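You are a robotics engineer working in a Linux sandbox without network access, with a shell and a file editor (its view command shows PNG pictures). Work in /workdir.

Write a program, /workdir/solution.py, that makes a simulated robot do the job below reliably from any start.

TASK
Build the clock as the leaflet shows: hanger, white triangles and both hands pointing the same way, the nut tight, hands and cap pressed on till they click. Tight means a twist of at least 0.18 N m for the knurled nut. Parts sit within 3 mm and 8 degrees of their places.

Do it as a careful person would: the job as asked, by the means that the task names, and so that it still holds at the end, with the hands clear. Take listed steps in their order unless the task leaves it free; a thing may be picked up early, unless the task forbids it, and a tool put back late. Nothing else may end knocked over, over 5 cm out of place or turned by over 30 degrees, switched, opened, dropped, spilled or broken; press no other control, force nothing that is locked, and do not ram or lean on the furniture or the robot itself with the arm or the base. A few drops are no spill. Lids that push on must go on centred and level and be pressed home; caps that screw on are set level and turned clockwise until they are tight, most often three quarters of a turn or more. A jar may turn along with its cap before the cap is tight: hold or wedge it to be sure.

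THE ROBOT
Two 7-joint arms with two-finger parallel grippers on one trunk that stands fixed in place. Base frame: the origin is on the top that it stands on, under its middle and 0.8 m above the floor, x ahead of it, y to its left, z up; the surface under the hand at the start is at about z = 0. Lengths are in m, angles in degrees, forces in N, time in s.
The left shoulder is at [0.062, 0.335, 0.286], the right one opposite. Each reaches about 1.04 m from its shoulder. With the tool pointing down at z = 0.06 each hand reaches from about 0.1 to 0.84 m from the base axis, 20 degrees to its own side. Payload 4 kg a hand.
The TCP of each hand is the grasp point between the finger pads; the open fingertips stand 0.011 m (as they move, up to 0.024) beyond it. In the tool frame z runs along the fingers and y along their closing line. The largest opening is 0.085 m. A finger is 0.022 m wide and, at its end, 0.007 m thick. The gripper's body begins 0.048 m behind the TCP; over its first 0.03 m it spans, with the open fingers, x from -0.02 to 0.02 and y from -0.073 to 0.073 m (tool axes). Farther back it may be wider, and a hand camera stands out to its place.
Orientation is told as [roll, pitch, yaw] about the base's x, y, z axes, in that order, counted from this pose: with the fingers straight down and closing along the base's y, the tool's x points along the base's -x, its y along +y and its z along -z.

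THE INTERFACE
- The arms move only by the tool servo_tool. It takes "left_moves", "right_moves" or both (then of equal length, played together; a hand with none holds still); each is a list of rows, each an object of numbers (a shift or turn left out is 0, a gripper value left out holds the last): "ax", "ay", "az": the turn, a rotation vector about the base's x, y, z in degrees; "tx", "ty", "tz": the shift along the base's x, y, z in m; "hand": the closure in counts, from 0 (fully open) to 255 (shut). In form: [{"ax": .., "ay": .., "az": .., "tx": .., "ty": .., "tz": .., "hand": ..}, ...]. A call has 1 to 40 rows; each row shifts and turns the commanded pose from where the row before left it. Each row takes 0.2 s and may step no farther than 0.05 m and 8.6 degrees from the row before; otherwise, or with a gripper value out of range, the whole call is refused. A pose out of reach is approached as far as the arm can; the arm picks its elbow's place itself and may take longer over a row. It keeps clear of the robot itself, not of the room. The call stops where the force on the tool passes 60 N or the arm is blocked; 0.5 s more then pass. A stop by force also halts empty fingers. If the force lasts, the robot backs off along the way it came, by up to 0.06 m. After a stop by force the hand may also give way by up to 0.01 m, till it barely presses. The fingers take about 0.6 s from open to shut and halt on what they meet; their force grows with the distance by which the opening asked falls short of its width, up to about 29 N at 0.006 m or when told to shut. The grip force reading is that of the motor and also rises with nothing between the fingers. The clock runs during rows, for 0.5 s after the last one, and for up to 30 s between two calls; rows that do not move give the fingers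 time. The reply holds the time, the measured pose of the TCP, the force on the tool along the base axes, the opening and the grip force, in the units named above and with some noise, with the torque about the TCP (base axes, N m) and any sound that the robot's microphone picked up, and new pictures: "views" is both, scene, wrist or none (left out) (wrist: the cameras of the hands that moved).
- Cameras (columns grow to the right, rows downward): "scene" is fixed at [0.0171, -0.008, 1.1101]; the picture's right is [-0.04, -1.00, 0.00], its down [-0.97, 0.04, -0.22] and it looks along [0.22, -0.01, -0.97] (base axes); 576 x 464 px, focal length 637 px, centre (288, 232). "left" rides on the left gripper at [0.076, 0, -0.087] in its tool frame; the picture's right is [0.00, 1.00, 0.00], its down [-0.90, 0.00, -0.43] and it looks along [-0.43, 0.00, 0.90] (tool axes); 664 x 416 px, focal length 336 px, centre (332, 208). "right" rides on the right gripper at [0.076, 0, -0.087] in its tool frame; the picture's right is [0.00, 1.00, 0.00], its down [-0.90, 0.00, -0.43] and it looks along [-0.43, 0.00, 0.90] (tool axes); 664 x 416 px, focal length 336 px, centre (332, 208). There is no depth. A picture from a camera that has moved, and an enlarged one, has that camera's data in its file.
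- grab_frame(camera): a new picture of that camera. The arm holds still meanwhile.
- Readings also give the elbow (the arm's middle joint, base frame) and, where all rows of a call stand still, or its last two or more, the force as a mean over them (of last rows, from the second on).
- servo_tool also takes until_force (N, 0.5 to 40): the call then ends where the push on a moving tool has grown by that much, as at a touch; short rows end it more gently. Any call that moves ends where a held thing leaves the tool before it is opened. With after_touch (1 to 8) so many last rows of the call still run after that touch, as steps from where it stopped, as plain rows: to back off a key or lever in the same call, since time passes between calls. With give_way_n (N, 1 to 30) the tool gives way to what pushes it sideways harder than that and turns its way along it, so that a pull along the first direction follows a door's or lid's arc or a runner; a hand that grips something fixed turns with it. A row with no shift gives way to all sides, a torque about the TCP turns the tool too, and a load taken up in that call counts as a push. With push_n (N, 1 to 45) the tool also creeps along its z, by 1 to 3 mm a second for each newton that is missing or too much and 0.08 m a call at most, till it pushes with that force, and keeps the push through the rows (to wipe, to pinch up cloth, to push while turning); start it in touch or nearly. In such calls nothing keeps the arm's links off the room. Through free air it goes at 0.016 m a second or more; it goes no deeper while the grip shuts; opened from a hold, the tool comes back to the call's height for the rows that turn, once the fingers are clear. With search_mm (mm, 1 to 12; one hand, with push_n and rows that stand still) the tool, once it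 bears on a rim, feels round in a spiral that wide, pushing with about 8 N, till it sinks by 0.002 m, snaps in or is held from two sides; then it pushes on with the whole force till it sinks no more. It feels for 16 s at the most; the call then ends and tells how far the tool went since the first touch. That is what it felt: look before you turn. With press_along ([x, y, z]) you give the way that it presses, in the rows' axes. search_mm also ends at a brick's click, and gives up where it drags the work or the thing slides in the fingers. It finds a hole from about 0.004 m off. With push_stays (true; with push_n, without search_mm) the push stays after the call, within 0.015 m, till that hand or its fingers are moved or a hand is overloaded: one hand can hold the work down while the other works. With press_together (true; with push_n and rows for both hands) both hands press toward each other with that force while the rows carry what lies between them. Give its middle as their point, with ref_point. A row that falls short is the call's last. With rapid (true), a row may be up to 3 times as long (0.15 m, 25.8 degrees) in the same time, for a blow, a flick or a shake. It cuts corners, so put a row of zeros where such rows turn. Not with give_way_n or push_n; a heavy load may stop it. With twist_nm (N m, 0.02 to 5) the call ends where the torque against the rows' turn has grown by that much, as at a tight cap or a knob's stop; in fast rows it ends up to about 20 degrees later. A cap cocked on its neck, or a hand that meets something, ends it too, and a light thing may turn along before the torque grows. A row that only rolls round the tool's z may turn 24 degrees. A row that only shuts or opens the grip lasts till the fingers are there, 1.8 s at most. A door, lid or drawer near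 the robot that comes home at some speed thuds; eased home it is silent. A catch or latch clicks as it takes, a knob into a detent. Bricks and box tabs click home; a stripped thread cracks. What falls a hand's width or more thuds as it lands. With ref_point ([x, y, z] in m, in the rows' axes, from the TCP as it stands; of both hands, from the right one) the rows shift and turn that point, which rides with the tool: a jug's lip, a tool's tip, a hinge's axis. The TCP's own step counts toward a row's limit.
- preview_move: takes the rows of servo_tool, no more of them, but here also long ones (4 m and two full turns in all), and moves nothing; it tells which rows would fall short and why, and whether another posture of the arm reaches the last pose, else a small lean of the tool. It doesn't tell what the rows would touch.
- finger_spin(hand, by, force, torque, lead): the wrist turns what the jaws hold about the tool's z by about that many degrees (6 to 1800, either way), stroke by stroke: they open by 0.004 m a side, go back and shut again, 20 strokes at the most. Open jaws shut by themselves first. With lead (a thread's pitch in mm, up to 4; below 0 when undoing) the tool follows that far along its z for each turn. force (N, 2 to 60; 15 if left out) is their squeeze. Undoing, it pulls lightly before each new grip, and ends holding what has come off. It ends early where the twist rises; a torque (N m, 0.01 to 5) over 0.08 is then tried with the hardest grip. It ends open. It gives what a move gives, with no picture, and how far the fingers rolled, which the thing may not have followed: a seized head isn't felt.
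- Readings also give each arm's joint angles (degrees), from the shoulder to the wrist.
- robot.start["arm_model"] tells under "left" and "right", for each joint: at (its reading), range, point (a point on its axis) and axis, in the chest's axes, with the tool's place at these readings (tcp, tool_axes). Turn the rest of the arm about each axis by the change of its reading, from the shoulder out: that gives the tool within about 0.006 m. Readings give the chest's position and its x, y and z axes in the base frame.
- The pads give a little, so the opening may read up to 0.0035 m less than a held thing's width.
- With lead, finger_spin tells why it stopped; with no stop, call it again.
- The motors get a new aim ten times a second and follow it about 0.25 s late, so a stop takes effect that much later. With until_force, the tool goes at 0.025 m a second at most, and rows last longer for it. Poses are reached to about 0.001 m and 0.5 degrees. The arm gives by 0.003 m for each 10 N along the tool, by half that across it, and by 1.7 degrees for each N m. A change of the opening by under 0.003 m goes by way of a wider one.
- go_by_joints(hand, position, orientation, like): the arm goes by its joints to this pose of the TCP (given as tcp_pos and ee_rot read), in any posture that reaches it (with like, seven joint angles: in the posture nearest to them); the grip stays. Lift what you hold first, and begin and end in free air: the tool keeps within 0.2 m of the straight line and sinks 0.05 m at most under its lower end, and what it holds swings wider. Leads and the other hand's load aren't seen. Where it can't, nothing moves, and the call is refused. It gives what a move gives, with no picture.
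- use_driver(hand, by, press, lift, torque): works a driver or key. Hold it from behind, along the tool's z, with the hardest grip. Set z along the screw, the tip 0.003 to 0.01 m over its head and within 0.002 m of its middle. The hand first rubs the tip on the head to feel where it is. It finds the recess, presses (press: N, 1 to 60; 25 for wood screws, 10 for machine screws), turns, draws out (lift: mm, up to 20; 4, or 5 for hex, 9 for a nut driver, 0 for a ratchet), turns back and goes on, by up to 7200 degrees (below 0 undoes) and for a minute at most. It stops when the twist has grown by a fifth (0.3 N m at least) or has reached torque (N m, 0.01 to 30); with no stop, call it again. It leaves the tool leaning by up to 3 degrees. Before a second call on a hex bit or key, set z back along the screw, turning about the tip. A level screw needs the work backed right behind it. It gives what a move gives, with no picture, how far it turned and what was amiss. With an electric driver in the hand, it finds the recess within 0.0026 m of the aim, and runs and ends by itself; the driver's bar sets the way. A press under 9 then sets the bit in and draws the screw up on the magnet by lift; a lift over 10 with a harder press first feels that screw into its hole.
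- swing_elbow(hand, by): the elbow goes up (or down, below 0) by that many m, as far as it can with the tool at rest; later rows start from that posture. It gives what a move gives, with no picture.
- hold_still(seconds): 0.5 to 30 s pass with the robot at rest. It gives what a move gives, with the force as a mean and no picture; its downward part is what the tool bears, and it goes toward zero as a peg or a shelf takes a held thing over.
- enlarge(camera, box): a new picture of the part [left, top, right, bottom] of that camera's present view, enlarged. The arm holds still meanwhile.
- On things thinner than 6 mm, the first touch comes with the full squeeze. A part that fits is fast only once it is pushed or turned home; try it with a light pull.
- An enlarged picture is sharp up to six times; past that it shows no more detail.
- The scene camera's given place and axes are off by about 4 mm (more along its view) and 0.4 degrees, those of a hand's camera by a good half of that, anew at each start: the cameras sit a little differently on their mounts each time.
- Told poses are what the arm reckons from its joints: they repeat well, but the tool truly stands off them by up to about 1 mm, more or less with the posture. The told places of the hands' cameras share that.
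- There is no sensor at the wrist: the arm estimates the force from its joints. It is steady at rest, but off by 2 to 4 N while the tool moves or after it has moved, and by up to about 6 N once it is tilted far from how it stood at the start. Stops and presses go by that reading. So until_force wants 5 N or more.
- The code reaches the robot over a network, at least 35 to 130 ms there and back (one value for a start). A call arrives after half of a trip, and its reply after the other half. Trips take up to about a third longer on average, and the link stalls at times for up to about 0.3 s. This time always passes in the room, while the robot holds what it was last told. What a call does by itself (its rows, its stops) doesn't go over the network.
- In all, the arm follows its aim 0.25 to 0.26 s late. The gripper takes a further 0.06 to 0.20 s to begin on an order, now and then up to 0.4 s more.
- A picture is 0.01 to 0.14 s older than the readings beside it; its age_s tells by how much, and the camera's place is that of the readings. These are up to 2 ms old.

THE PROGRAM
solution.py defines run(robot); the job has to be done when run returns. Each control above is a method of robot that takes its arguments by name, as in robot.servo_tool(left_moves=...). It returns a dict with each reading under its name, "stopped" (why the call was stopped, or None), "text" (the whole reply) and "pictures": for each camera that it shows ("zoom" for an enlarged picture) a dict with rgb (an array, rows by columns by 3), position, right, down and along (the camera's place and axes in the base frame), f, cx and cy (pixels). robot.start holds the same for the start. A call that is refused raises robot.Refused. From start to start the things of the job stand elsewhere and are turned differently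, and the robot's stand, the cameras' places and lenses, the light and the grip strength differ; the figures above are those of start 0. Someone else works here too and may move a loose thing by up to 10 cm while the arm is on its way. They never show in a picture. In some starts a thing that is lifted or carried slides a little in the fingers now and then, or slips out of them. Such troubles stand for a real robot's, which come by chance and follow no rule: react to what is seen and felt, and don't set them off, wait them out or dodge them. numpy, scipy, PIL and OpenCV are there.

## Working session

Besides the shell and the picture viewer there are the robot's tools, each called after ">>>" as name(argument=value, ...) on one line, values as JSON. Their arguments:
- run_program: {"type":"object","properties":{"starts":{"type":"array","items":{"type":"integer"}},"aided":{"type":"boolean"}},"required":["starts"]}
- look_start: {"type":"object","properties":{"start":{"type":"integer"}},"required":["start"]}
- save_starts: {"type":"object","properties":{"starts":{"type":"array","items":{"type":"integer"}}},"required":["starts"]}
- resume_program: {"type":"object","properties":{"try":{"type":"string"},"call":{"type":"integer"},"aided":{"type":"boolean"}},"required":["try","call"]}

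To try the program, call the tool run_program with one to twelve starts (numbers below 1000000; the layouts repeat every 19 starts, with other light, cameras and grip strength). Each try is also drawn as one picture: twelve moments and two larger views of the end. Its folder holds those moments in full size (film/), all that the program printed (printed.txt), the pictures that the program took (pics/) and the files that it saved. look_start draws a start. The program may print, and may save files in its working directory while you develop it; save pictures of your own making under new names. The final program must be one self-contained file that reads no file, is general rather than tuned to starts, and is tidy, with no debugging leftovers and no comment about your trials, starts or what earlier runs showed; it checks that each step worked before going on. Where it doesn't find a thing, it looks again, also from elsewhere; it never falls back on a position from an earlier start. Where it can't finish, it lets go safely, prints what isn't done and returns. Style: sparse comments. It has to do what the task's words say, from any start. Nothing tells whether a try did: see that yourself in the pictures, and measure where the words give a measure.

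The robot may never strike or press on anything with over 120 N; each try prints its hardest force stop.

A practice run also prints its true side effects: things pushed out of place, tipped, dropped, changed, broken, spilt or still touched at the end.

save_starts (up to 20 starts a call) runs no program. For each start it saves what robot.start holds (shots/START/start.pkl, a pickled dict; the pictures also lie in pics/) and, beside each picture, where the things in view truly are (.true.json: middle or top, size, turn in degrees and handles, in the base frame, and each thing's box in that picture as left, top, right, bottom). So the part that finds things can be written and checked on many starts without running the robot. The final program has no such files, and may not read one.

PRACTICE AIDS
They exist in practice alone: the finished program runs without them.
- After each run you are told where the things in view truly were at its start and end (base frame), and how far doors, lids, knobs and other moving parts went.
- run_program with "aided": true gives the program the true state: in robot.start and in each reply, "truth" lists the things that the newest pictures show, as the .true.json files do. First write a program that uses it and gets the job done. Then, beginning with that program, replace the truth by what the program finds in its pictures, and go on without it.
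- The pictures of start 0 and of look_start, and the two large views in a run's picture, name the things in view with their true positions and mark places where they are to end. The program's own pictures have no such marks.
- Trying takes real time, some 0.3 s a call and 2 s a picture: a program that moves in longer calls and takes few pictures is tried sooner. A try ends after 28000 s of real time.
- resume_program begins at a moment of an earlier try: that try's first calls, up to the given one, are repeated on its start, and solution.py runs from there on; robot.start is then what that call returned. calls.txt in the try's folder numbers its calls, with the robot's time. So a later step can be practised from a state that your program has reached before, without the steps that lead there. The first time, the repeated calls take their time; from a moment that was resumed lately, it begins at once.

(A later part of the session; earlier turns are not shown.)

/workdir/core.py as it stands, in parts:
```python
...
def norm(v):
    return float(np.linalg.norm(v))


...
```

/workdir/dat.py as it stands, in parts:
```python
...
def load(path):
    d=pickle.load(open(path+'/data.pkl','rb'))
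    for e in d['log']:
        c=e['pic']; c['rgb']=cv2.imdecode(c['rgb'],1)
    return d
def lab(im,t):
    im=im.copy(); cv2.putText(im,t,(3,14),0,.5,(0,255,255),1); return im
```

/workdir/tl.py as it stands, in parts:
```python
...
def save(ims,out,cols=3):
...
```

```bash
cd /workdir; cat dat.py; cat tl.py; cat truth.py; cat solution.py; cat dev.py
```

```text
import pickle,cv2,numpy as np,glob
from tl import save
np.set_printoptions(precision=4,suppress=True,linewidth=170)
def load(path):
    d=pickle.load(open(path+'/data.pkl','rb'))
    for e in d['log']:
        c=e['pic']; c['rgb']=cv2.imdecode(c['rgb'],1)
    return d
def lab(im,t):
    im=im.copy(); cv2.putText(im,t,(3,14),0,.5,(0,255,255),1); return im
import json,numpy as np,cv2
from PIL import Image
np.set_printoptions(precision=4,suppress=True,linewidth=150)
def load(path):
    path=path.replace('.png','').replace('.json','')
    c={k:(np.array(v) if isinstance(v,list) else v) for k,v in json.load(open(path+'.json')).items()}
    c['rgb']=np.array(Image.open(path+'.png').convert('RGB'))
    return c
def proj(c,P):
    d=np.asarray(P)-c['position']; z=d@c['along']
    return np.stack([c['cx']+c['f']*(d@c['right'])/z,c['cy']+c['f']*(d@c['down'])/z],-1)
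def ray(c,u,v):
    d=c['along']+(u-c['cx'])/c['f']*c['right']+(v-c['cy'])/c['f']*c['down']; return d/np.linalg.norm(d)
def onz(c,u,v,z):
    d=ray(c,u,v); return c['position']+d*(z-c['position'][2])/d[2]
def rect(c,o,ex,ey,half,res,grid=0.005):
    n=int(2*half[0]/res);m=int(2*half[1]/res)
    a=(np.arange(n)+.5)*res-half[0];b=(np.arange(m)+.5)*res-half[1]
    P=np.array(o)+a[None,:,None]*np.array(ex)+b[:,None,None]*np.array(ey)
    uv=proj(c,P).astype(np.float32)-0.5
    im=cv2.remap(c['rgb'],uv[...,0],uv[...,1],cv2.INTER_LINEAR)
    if grid:
        ov=im.copy()
        for k in range(-40,41):
            x=int((k*grid+half[0])/res);y=int((k*grid+half[1])/res)
            col=(0,255,255) if k==0 else (0,0,255)
            cv2.line(ov,(x,0),(x,m),col);cv2.line(ov,(0,y),(n,y),col)
        im=cv2.addWeighted(im,.7,ov,.3,0)
    return im
def save(ims,out,cols=3):
    h=max(i.shape[0] for i in ims);w=max(i.shape[1] for i in ims)
    cols=min(cols,len(ims));rows=(len(ims)+cols-1)//cols
    M=np.zeros((rows*h,cols*w,3),np.uint8)
    for k,i in enumerate(ims):
        if i.ndim==2: i=np.dstack([i]*3)
        M[(k//cols)*h:(k//cols)*h+i.shape[0],(k%cols)*w:(k%cols)*w+i.shape[1]]=i
    Image.fromarray(M).save(out)
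import json,glob,numpy as np
def things(s):
    out=[]
    for f in glob.glob(f'/workdir/shots/{s%19}/pics/*.true.json'):
        for t in json.load(open(f))['things']:
            if not any(o['name']==t['name'] and np.linalg.norm(np.array(o['centre'])-t['centre'])<.003 for o in out): out.append(t)
    return out
import sys,os,time,pickle
sys.path.insert(0,'/workdir')
from core import *
from dev import proj
np.set_printoptions(precision=3,suppress=True,linewidth=200)
def run(robot):
    t0=time.time(); print('wall',time.strftime('%H:%M:%S'))
    L=Link(robot); arms=[Arm(L,h) for h in('left','right')]; log=[]; T={}
    K=pickle.load(open('/workdir/known.pkl','rb')); s=int(os.getcwd().split('start')[-1])%19 if 'start' in os.getcwd() else min(range(19),key=lambda i:norm(np.array(K[i][0])-np.r_[arms[0].p,arms[1].p]))
    def note(r):
        for t in r.get('truth') or []:
            if not any(o['name']==t['name'] and norm(np.array(o['centre'])-t['centre'])<.004 for o in T.values()): T[len(T)]=t
    note(dict(truth=K[s][1]))
    off={'clock kit board':(0,0),'clock movement':(0,-.05),'poured clock face':(.065,.15),'clock hanger':(.118,-.085)}
    B=[np.array(t['centre'][:2])-off[t['name']] for t in T.values() if t['name'] in off][0]; M=vec(B[0],B[1]-.05,.053)
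    def travel(a,p,R):
        for s,q in a.postures(p,R)[:2]:
            if a.swing(p,R,q): return True
        print('NO travel',a.name,p); return False
    def park(a): return travel(a,vec(.19,.55*a.side,.34),tool(a.side*150))
    def pic(a,tag,P=None,z=1):
        if P is None: r=L.call('grab_frame',camera=a.name); c=r['pictures'][a.name]
        else:
            R=a.R; al=np.array([-.4305,0,.9026])
            u=proj(dict(position=a.p+R@[.076,0,-.087],right=R@[0,1,0],down=R@[-al[2],0,al[0]],along=R@al,f=335.7,cx=332,cy=208),P)
            if not(5<u[0]<659 and 5<u[1]<411): return
            w,h=332/z,208/z; u=np.clip(u,[w,h],[664-w,416-h])
            r=L.call('enlarge',camera=a.name,box=[float(v) for v in(u[0]-w,u[1]-h,u[0]+w,u[1]+h)]); c=r['pictures']['zoom']
        note(r); c=dict(c); c['rgb']=cv2.imencode('.png',c['rgb'])[1]
        log.append(dict(tag=tag,arm=a.name,pic=c,p=a.p,R=a.R,P=P,truth=r.get('truth')))
    L.move_together({a:(at_height(a.p,max(a.p[2],.36)),a.R) for a in arms})
    names=('hour stud','knurled nut','hour hand','minute hand','centre cap')
    def survey(a,tag,p,R):
        if not travel(a,p,R): return
        pic(a,'survey'+tag); pic(a,'cal'+tag,M+[0,0,.015],6)
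        for t in list(T.values()):
            if t['name'] in names and t['centre'][1]*a.side>-.02: pic(a,'far'+tag+' '+t['name'],np.array(t['centre']),6)
    park(arms[1])
    for a in arms:
        survey(a,'A',vec(.18,.19*a.side,.335),tool(0,7))
        for tag,d,yaw in(('E',0,0),('C',0,180),('D',-.07,180)):
            if tag=='D': a.shift(vec(d,0,0))
            else: travel(a,M+[d,0,.105],tool(yaw))
            pic(a,'cal'+tag,M+[.008,0,.012*(tag!='D')],3)
        survey(a,'B',vec(.39,.19*a.side,.335),tool(180))
        F=vec(B[0]+.065,B[1]+.15,.065)
        if a.side>0: pic(a,'face',F,2.5)
        for t in list(T.values()):
            c=np.array(t['centre'])
            if t['name'] in names+('clock hanger','rubber washer','steel washer') and (c[1]>-.02)==(a.side>0):
                yaw=180 if c[0]<.4 else 100*a.side
                if t['name'].endswith('hand'): yaw=t['yaw']+90
                out=heading(c-at_height(a.shoulder,0))
                for yaw,lean in((yaw,0),(yaw+180,0),(out+180,-30),(out+150,-38)):
                    R=tool(yaw,lean)
                    if not a.postures(c-R[:,2]*.09,R): continue
                    if travel(a,c-R[:,2]*(.17+abs(lean)*.0008),R):
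                        h=a.aim; pic(a,'hover '+t['name'],c,3)
                        r=L.call('preview_move',**{a.name+'_moves':[row(c-R[:,2]*.02-a.aim)]})
                        if 'fall short' in r['text']: print(t['name'],c,yaw,lean,r['text'][:400])
                        if a.line(c-R[:,2]*.09): pic(a,'near '+t['name'],c,5)
                        a.line(h); break
        if a.side>0: park(a)
    pickle.dump(dict(log=log,truth=list(T.values()),M=M,layout=s),open('data.pkl','wb'))
    print('wall',time.strftime('%H:%M:%S'),time.time()-t0,len(log),L.readings['clock'])
import numpy as np, pickle, math
from scipy.spatial.transform import Rotation as Rot
np.set_printoptions(precision=4,suppress=True,linewidth=150)
R0=np.diag([-1.,1,-1])
def rpy(r,p,y): return Rot.from_euler('xyz',[r,p,y],degrees=True).as_matrix()@R0
def torpy(R): return Rot.from_matrix(R@R0).as_euler('xyz',degrees=True)
def ext(g): return float(np.interp(g,[0,.015,.022,.035,.045,.065,.085],[.0235,.0239,.0237,.0227,.0213,.0172,.0105]))
def cnt(g): return int(np.clip(round(np.interp(g,[0,.0045,.0154,.0221,.032,.0451,.0653,.0851],[253,240,210,190,160,120,60,0])),0,255))
class B:
    def __init__(s,robot):
        s.r=robot; s.st=dict(robot.start); s.truth=robot.start.get('truth'); s.cmd={}
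        for h in ('left','right'): s.sync(h)
    def sync(s,h): s.cmd[h]=(s.p(h),s.R(h))
    def call(s,name,**k):
        r=getattr(s.r,name)(**k)
        s.st.update({a:b for a,b in r.items()}); s.last=r
        if r.get('stopped'): print('STOPPED',name,r['stopped'][:250])
        extra=[l for l in r['text'].split('\n') if not l.startswith(('clock','left_','right_','chest','left joints','right joints','taken','stopped')) and 'times; it has' not in l]
        if extra: print('   TEXT',extra)
        if r.get('truth'): s.truth=r['truth']
        return r
    def p(s,h): return np.array(s.st[h+'_tcp_pos'])
    def R(s,h): return rpy(*s.st[h+'_ee_rot'])
    def q(s,h): return np.array(s.st[h+'_joint angles'])
    def F(s,h): return np.array(s.st[h+'_ft_force'])
    def rows(s,h,p,R=None,step=0.04,ang=8,n=None,hand=None):
        p0,Rc=s.cmd[h]
        R=Rc if R is None else R
        d=np.array(p)-p0
        w=Rot.from_matrix(R@Rc.T).as_rotvec(degrees=True)
        n=n or max(1,math.ceil(np.linalg.norm(d)/step),math.ceil(np.linalg.norm(w)/ang))
        row=dict(zip(['tx','ty','tz','ax','ay','az'],map(float,np.r_[d,w]/n)))
        if hand is not None: row['hand']=hand
        s.cmd[h]=(np.array(p,float),R)
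        return [dict(row) for _ in range(n)]
    def move(s,h,p,R=None,step=0.04,hand=None,**k):
        rows=s.rows(h,p,R,step,hand=hand)
        for i in range(0,len(rows),40):
            r=s.call('servo_tool',**{h+'_moves':rows[i:i+40]},**k)
            if r.get('stopped'):
                c=s.cmd[h][0].copy(); c[2]=s.p(h)[2]; s.cmd[h]=(c,s.cmd[h][1]); break
        return r
    def both(s,pl,pr,Rl=None,Rr=None,step=0.04,**k):
        n=1
        for h,p,R in (('left',pl,Rl),('right',pr,Rr)):
            c=s.cmd[h]; n=max(n,len(s.rows(h,p,R,step))); s.cmd[h]=c
        return s.call('servo_tool',left_moves=s.rows('left',pl,Rl,n=n),right_moves=s.rows('right',pr,Rr,n=n),**k)
    def rel(s,h,d,**k): return s.move(h,s.cmd[h][0]+d,**k)
    def creep(s,h,p,n=3,dz=0.003,show=False):
        p=np.array(p,float)
        s.move(h,p+[0,0,n*dz])
        for i in range(n-1,-1,-1):
            e=p-s.p(h); e[2]=0
            s.move(h,np.r_[s.cmd[h][0][:2]+e[:2]*0.8,p[2]+i*dz])
            if show: print('  creep',(s.p(h)-p-[0,0,i*dz])*1000,s.st[h+'_ee_rot'])
    def grip(s,h,c,n=1):
        return s.call('servo_tool',**{h+'_moves':[{'hand':c}]*n})
    def show(s,h,t=''):
        print(t,h[0],'t',s.st['clock'],'p',s.p(h),'rot',s.st[h+'_ee_rot'],'F',s.F(h),'T',s.st[h+'_wrist_torque'],'gap',s.st[h+'_finger_gap'],'g',s.st[h+'_grasp_force'])
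    def pic(s,c): return s.call('grab_frame',camera=c)['pictures'][c]
    def zoom(s,c,box): return s.call('enlarge',camera=c,box=[float(b) for b in box])['pictures']['zoom']
    def cam(s,h):
        if h=='scene': return s.r.start['pictures']['scene'] if 'scene' in s.r.start.get('pictures',{}) else s.pic('scene')
        R=s.R(h); a=np.array([-.4305,0,.9026])
        return dict(position=s.p(h)+R@[.076,0,-.087],right=R@[0,1,0],down=R@[-a[2],0,a[0]],along=R@a,f=335.7,cx=332,cy=208)
    def at(s,h,P,z=4):
        c=s.cam(h); u=proj(c,P); W,H=2*c['cx'],2*c['cy']; w,hh=W/2/z,H/2/z
        u=np.clip(u,[w,hh],[W-w,H-hh])
        return s.zoom(h,[u[0]-w,u[1]-hh,u[0]+w,u[1]+hh])
    def find(s,name): return [t for t in s.truth if t['name']==name]
    def tell(s,name):
        for t in s.find(name): print('   TRUE',name,t['centre'],t.get('yaw'),t.get('tilt'),t.get('foot_top_z'))
def proj(c,P):
    d=np.asarray(P)-c['position']; z=d@c['along']
    return np.stack([c['cx']+c['f']*(d@c['right'])/z,c['cy']+c['f']*(d@c['down'])/z],-1)
class Kin:
    def __init__(s,m,chest):
        s.at=np.array(m['at']); s.pt=np.array(m['point'])+chest; a=np.array(m['axis']); s.ax=a/np.linalg.norm(a,axis=1)[:,None]
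        s.tcp=np.array(m['tcp'])+chest; s.R=Rot.from_matrix(np.array(m['tool_axes']).T).as_matrix(); s.rng=np.array(m['range'])
    def fk(s,q):
        R=np.eye(3);t=np.zeros(3);P=[];A=[]
        Rs=Rot.from_rotvec(s.ax*np.radians(q-s.at)[:,None]).as_matrix()
        for i in range(7):
            P.append(R@s.pt[i]+t);A.append(R@s.ax[i])
            t=t+R@(s.pt[i]-Rs[i]@s.pt[i]);R=R@Rs[i]
        return R@s.tcp+t,R@s.R,np.array(P),np.array(A)
    def step(s,q,p,R,it=3):
        for _ in range(it):
            p0,R0_,P,A=s.fk(q)
            J=np.r_[np.cross(A,p0-P).T,A.T*.3]
            e=np.r_[p-p0,Rot.from_matrix(R@R0_.T).as_rotvec()*.3]
            q=q+np.degrees(J.T@np.linalg.solve(J@J.T+1e-4*np.eye(6),e))
        return q
def travel(b,h,p,R,hand=None,model=None):
    k=b.kin[h]; p0,Rc=b.cmd[h]; p=np.array(p,float)
    w=Rot.from_matrix(R@Rc.T).as_rotvec(); n=np.linalg.norm(w)
    best=None
    for ww in ([w,w-2*np.pi*w/n] if n>.3 else [w]):
        q=b.q(h)
        for t in np.linspace(0,1,15)[1:]: q=k.step(q,p0+(p-p0)*t,Rot.from_rotvec(ww*t).as_matrix()@Rc)
        if best is None or abs(q[6])<abs(best[1][6]): best=(ww,q)
    ww=np.degrees(best[0]); m=max(1,math.ceil(np.linalg.norm(ww)/8),math.ceil(np.linalg.norm(p-p0)/.04))
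    row=dict(zip(['tx','ty','tz','ax','ay','az'],map(float,np.r_[p-p0,ww]/m)))
    if hand is not None: row['hand']=hand
    for i in range(0,m,40): b.call('servo_tool',**{h+'_moves':[row]*min(40,m-i)})
    b.cmd[h]=(p,R); print('travel',h,best[1].round(),b.q(h))
def setup(robot):
    b=B(robot); import pickle
    m=robot.start.get('arm_model') or pickle.load(open('/workdir/shots/6/start.pkl','rb'))['arm_model']
    b.kin={h:Kin(m[h],np.array(robot.start['chest position']) if 'chest position' in robot.start else np.array([0,0,.2857])) for h in m}
    return b
```

```bash
cd /workdir; cat > /tmp/a.py <<'E'
import sys; sys.path.insert(0,'/workdir')
from dat import *
for s in (0,1,2,3,7,8,9,12,13,14,15,18):
    d=load(f'runs/018_start{s}')
    print(s,len(d['log']),d['M'],[e['tag'].replace('hour stud','st').replace(' hand','').replace('knurled ','').replace('centre ','')+e['arm'][0] for e in d['log']] if s==0 else '')
d=load('runs/018_start0')
save([lab(e['pic']['rgb'],e['tag']+e['arm']) for e in d['log'] if e['tag'].startswith('survey')],'v/a.png',2)
for t in d['truth']: print(t)
E
python /tmp/a.py
```

```text
0 55 [ 0.335 -0.11   0.053] ['surveyAl', 'calAl', 'farA nutl', 'farA hourl', 'farA minutel', 'calEl', 'calCl', 'calDl', 'surveyBl', 'calBl', 'farB nutl', 'farB hourl', 'farB minutel', 'facel', 'hover nutl', 'near nutl', 'hover hourl', 'near hourl', 'hover minutel', 'near minutel', 'surveyAr', 'calAr', 'farA str', 'farA str', 'farA str', 'farA str', 'farA hourr', 'farA capr', 'calEr', 'calCr', 'calDr', 'surveyBr', 'calBr', 'farB str', 'farB str', 'farB str', 'farB str', 'farB hourr', 'farB capr', 'hover clock hangerr', 'near clock hangerr', 'hover rubber washerr', 'near rubber washerr', 'hover steel washerr', 'near steel washerr', 'hover str', 'near str', 'hover str',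 'near str', 'hover str', 'near str', 'hover str', 'near str', 'hover capr', 'near capr']
1 53 [ 0.335 -0.16   0.053] 
2 55 [ 0.285 -0.06   0.053] 
3 55 [ 0.335 -0.06   0.053] 
7 55 [0.335 0.04  0.053] 
8 55 [ 0.335 -0.16   0.053] 
9 55 [ 0.285 -0.11   0.053] 
12 53 [ 0.335 -0.06   0.053] 
13 55 [ 0.285 -0.01   0.053] 
14 51 [ 0.335 -0.06   0.053] 
15 55 [0.335 0.14  0.053] 
18 53 [ 0.335 -0.11   0.053] 
{'name': 'clock hanger', 'centre': [0.453, -0.145, 0.018], 'size': [0.024, 0.07, 0.002], 'yaw': 0.0, 'tilt': 0, 'foot_top_z': [0.017, 0.019], 'box': [331, 122, 370, 136]}
{'name': 'rubber washer', 'centre': [0.217, -0.03, 0.019], 'size': [0.034, 0.034, 0.004], 'yaw': -90.0, 'tilt': 0, 'foot_top_z': [0.017, 0.021], 'box': [284, 249, 304, 269]}
{'name': 'poured clock face', 'centre': [0.4, 0.09, 0.062], 'size': [0.21, 0.144, 0.006], 'yaw': -90.0, 'tilt': 0, 'foot_top_z': [0.059, 0.065], 'box': [159, 115, 280, 194]}
{'name': 'steel washer', 'centre': [0.217, -0.095, 0.018], 'size': [0.022, 0.022, 0.002], 'yaw': -90.0, 'tilt': 0, 'foot_top_z': [0.017, 0.019], 'box': [325, 251, 337, 264]}
{'name': 'hour stud', 'centre': [0.306, -0.312, 0.017], 'size': [0.014, 0.014, 0.016], 'yaw': -80.0, 'tilt': 0, 'foot_top_z': [0.009, 0.025], 'box': [445, 198, 454, 207]}
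{'name': 'hour stud', 'centre': [0.145, -0.177, 0.008], 'size': [0.014, 0.014, 0.016], 'yaw': -132.0, 'tilt': 180, 'foot_top_z': [0.0, 0.016], 'box': [376, 293, 384, 301]}
{'name': 'hour stud', 'centre': [0.258, -0.191, 0.017], 'size': [0.014, 0.014, 0.016], 'yaw': -126.0, 'tilt': 0, 'foot_top_z': [0.009, 0.025], 'box': [380, 227, 388, 236]}
{'name': 'hour stud', 'centre': [0.184, -0.3, 0.017], 'size': [0.014, 0.014, 0.016], 'yaw': -132.0, 'tilt': 0, 'foot_top_z': [0.009, 0.025], 'box': [445, 266, 455, 275]}
{'name': 'knurled nut', 'centre': [0.309, 0.148, 0.014], 'size': [0.026, 0.026, 0.009], 'yaw': 6.0, 'tilt': 0, 'foot_top_z': [0.009, 0.018], 'box': [184, 206, 199, 221]}
{'name': 'hour hand', 'centre': [0.09, 0.015, 0.005], 'size': [0.015, 0.046, 0.01], 'yaw': -121.0, 'tilt': 0, 'foot_top_z': [0.0, 0.01], 'box': [263, 323, 278, 343]}
{'name': 'minute hand', 'centre': [0.234, 0.272, 0.005], 'size': [0.015, 0.068, 0.01], 'yaw': 96.0, 'tilt': 0, 'foot_top_z': [0.0, 0.01], 'box': [116, 240, 126, 277]}
{'name': 'centre cap', 'centre': [0.114, -0.266, 0.006], 'size': [0.013, 0.013, 0.011], 'yaw': 102.0, 'tilt': 0, 'foot_top_z': [0.0, 0.011], 'box': [428, 309, 437, 317]}
{'name': 'clock leaflet', 'centre': [0.595, -0.05, 0.133], 'size': [0.42, 0.193, 0.265], 'yaw': -90.0, 'tilt': 0, 'foot_top_z': [0.0, 0.265], 'box': [164, 0, 425, 116]}
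{'name': 'jar lid', 'centre': [0.736, 0.295, 0.092], 'size': [0.054, 0.054, 0.015], 'yaw': -74.0, 'tilt': 0, 'foot_top_z': [0.085, 0.1]}
{'name': 'jar of magenta paint', 'centre': [0.76, 0.212, 0.048], 'size': [0.064, 0.064, 0.096], 'yaw': -101.0, 'tilt': 0, 'foot_top_z': [0.0, 0.096], 'box': [142, 0, 165, 7]}
{'name': 'blower switch', 'centre': [0.49, 0.296, 0.043], 'handles': [[0.49, 0.296, 0.045]], 'moves': 'slides', 'axis': [0.0, -1.0, 0.0], 'now': 0.0, 'shut_open': [0.0, 0.009], 'box': [102, 112, 109, 119]}
{'name': 'cup of purple paint', 'centre': [0.345, -0.48, 0.024], 'size': [0.048, 0.046, 0.048], 'yaw': -159.0, 'tilt': 0, 'foot_top_z': [0.0, 0.048]}
{'name': 'spare paint cup', 'centre': [0.257, -0.389, 0.024], 'size': [0.048, 0.046, 0.048], 'yaw': -90.0, 'tilt': 0, 'foot_top_z': [0.0, 0.048]}
{'name': 'kitchen scale', 'centre': [0.29, -0.67, 0.009], 'size': [0.17, 0.22, 0.018], 'yaw': -90.0, 'tilt': 0, 'foot_top_z': [0.0, 0.018]}
{'name': 'wet coaster', 'centre': [0.295, 0.405, 0.063], 'size': [0.1, 0.1, 0.006], 'yaw': 110.0, 'tilt': 0, 'foot_top_z': [0.06, 0.066]}
{'name': 'clock movement', 'centre': [0.335, -0.11, 0.07], 'size': [0.056, 0.056, 0.066], 'yaw': -90.0, 'tilt': 0, 'foot_top_z': [0.037, 0.103]}
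{'name': 'clock kit board', 'centre': [0.335, -0.06, 0.03], 'size': [0.52, 0.31, 0.059], 'yaw': -90.0, 'tilt': 0, 'foot_top_z': [0.0, 0.059]}
{'name': 'cup of magenta paint', 'centre': [0.416, -0.372, 0.024], 'size': [0.048, 0.046, 0.048], 'yaw': -90.0, 'tilt': 0, 'foot_top_z': [0.0, 0.048]}
{'name': 'cup of white paint', 'centre': [0.328, -0.386, 0.024], 'size': [0.048, 0.046, 0.048], 'yaw': -50.0, 'tilt': 0, 'foot_top_z': [0.0, 0.048]}
{'name': 'mini blower', 'centre': [0.462, 0.345, 0.024], 'size': [0.192, 0.078, 0.048], 'yaw': -90.0, 'tilt': 0, 'foot_top_z': [0.0, 0.048]}
{'name': 'yoghurt pot', 'centre': [0.295, 0.405, 0.03], 'size': [0.096, 0.096, 0.061], 'yaw': 30.0, 'tilt': 180, 'foot_top_z': [0.0, 0.061]}
{'name': 'wet coaster', 'centre': [0.285, 0.535, 0.063], 'size': [0.1, 0.1, 0.006], 'yaw': 70.0, 'tilt': 0, 'foot_top_z': [0.06, 0.066]}
{'name': 'yoghurt pot', 'centre': [0.285, 0.535, 0.03], 'size': [0.096, 0.096, 0.061], 'yaw': 30.0, 'tilt': 180, 'foot_top_z': [0.0, 0.061]}
{'name': 'cup of black paint', 'centre': [0.235, -0.495, 0.043], 'size': [0.072, 0.068, 0.085], 'yaw': -90.0, 'tilt': 0, 'foot_top_z': [0.0, 0.085]}
```

View /workdir/v/a.png

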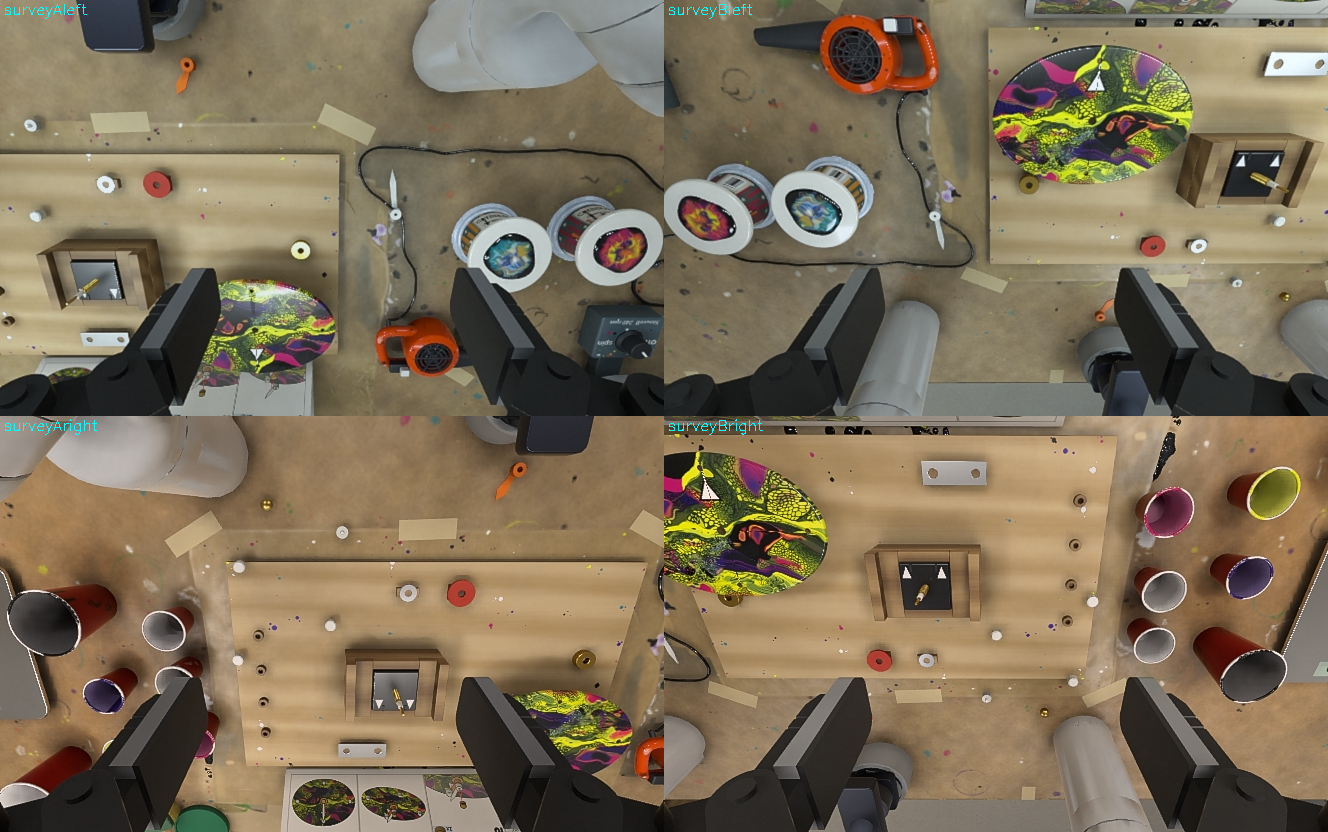

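```bash
cd /workdir; cat > /tmp/a.py <<'E'
import sys; sys.path.insert(0,'/workdir')
from dat import *
d=load('runs/018_start0')
def crop(e,s=.5):
    im=e['pic']['rgb']; return lab(cv2.resize(im[:,124:540],None,fx=s,fy=s,interpolation=cv2.INTER_AREA),e['tag'])
save([crop(e) for e in d['log'] if e['tag'].startswith(('far','hover','near'))],'v/a.png',8)
print({(e['tag'][:4],e['pic']['rgb'].shape,round(e['pic']['f'])) for e in d['log']})
E
python /tmp/a.py
```

```text
{('calE', (416, 664, 3), 1007), ('farA', (416, 664, 3), 2015), ('calC', (416, 664, 3), 1007), ('calB', (416, 664, 3), 2015), ('farA', (416, 664, 3), 2012), ('calD', (416, 664, 3), 1007), ('near', (416, 664, 3), 1678), ('calA', (416, 664, 3), 2014), ('calA', (416, 664, 3), 2015), ('calB', (416, 664, 3), 2012), ('farB', (416, 664, 3), 2012), ('face', (416, 664, 3), 839), ('farB', (416, 664, 3), 2015), ('farA', (416, 664, 3), 2014), ('hove', (416, 664, 3), 1007), ('farB', (416, 664, 3), 2014), ('surv', (416, 664, 3), 336)}
```

View /workdir/v/a.png

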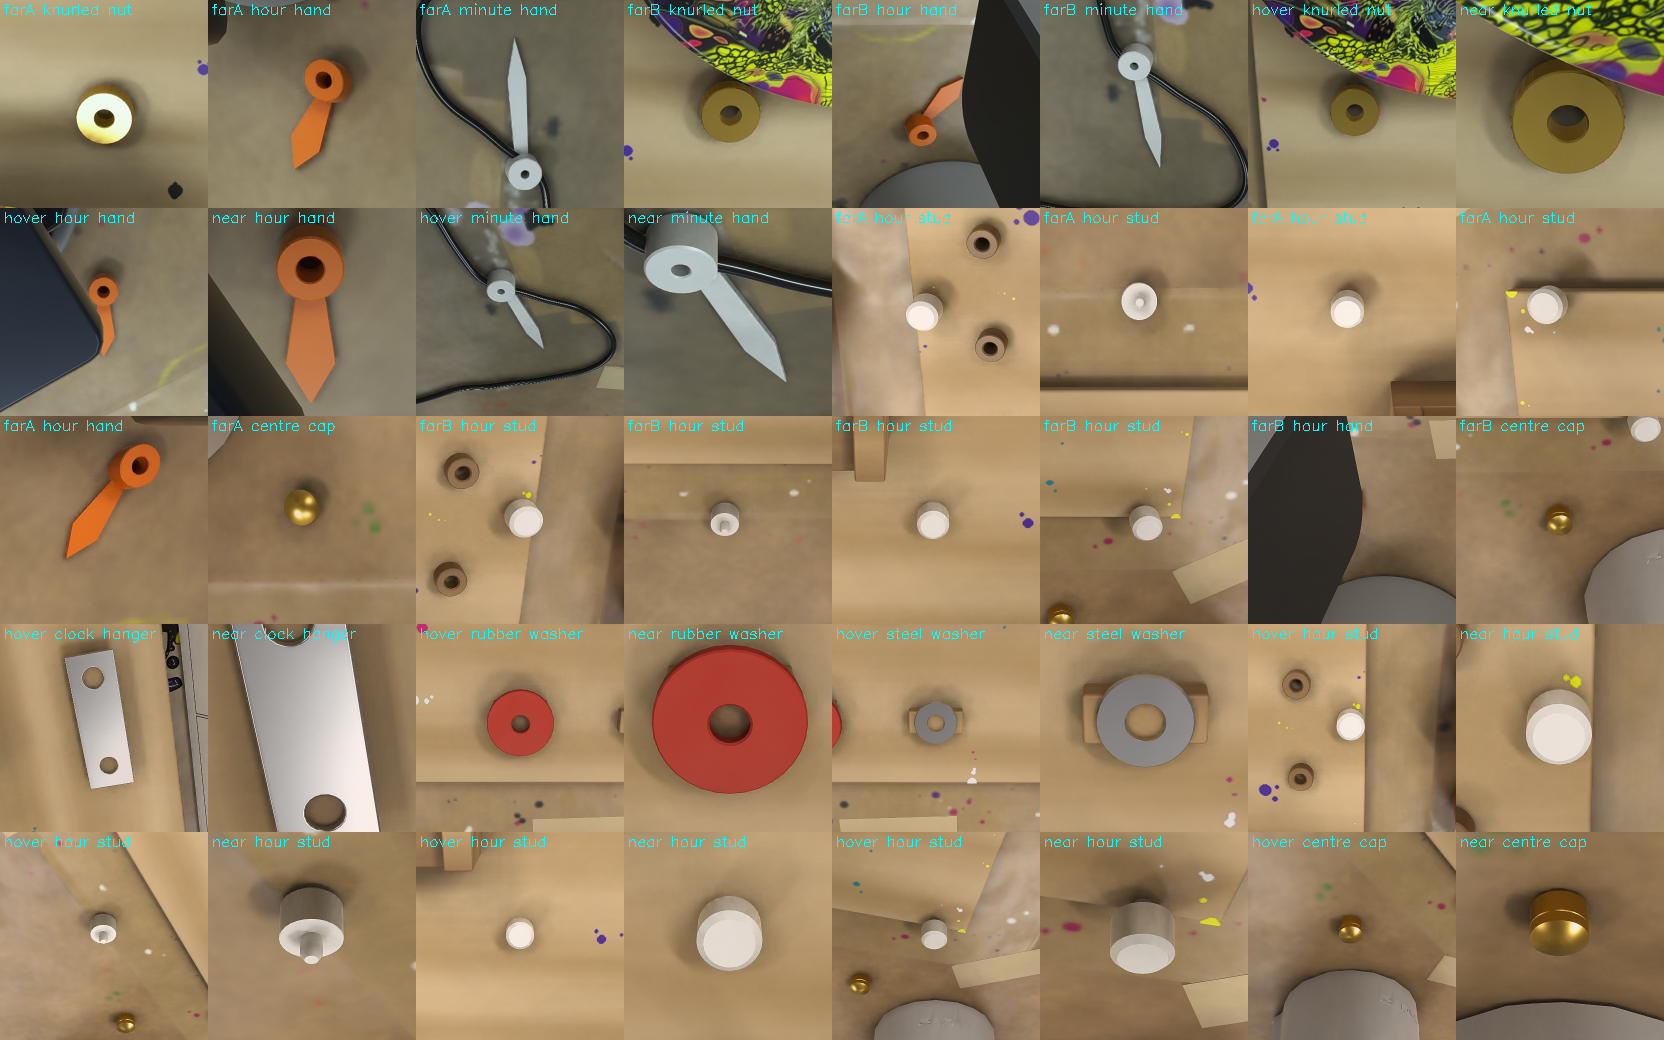

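```bash
cd /workdir; cat > /tmp/a.py <<'E'
import sys; sys.path.insert(0,'/workdir')
from dat import *
def crop(e,s=.5,t=''):
    im=e['pic']['rgb']; return lab(cv2.resize(im[:,94:570],None,fx=s,fy=s,interpolation=cv2.INTER_AREA),t+e['tag'])
ims=[]
for s in (0,2,7,15):
    d=load(f'runs/018_start{s}')
    ims+=[crop(e,.66,str(s)) for e in d['log'] if e['tag'].startswith('cal') and e['arm']==('left' if s%2 else 'right')]
save(ims,'v/a.png',5)
ims=[]
for f,name in (('018_start2','hour hand'),('018_start3','nut'),('017_start4','stud'),('018_start8','minute hand'),('018_start14','nut'),('018_start13','nut')):
    d=load('runs/'+f)
    T=[t for t in d['truth'] if name in t['name'] and (t['tilt']>0 or name=='nut')][0]; print(f,T)
    l=[crop(e,.66,f[9:]) for e in d['log'] if name in e['tag'] and e['P'] is not None and np.linalg.norm(e['P']-T['centre'])<.01][-4:]
    ims+=l+[l[0]*0]*(4-len(l))
save(ims,'v/b.png',4)
E
python /tmp/a.py
```

```text
018_start2 {'name': 'hour hand', 'centre': [0.122, -0.115, 0.008], 'size': [0.015, 0.046, 0.01], 'yaw': 176.0, 'tilt': 41, 'foot_top_z': [-0.001, 0.017], 'box': [280, 296, 300, 309]}
018_start3 {'name': 'knurled nut', 'centre': [0.458, -0.273, 0.012], 'size': [0.026, 0.026, 0.009], 'yaw': 94.0, 'tilt': 45, 'foot_top_z': [0.0, 0.025], 'box': [328, 166, 341, 177]}
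017_start4 {'name': 'hour stud', 'centre': [0.074, -0.057, 0.006], 'size': [0.014, 0.014, 0.016], 'yaw': 173.0, 'tilt': 47, 'foot_top_z': [-0.005, 0.018]}
018_start8 {'name': 'minute hand', 'centre': [0.181, 0.02, 0.015], 'size': [0.015, 0.068, 0.01], 'yaw': -143.0, 'tilt': 31, 'foot_top_z': [-0.002, 0.032], 'box': [245, 293, 269, 304]}
018_start14 {'name': 'minute hand', 'centre': [0.201, 0.145, 0.014], 'size': [0.015, 0.068, 0.01], 'yaw': -133.0, 'tilt': 0, 'foot_top_z': [0.009, 0.019], 'box': [116, 319, 156, 332]}
018_start13 {'name': 'knurled nut', 'centre': [0.081, -0.036, 0.005], 'size': [0.026, 0.026, 0.009], 'yaw': -29.0, 'tilt': 0, 'foot_top_z': [0.0, 0.009], 'box': [275, 390, 291, 407]}
```

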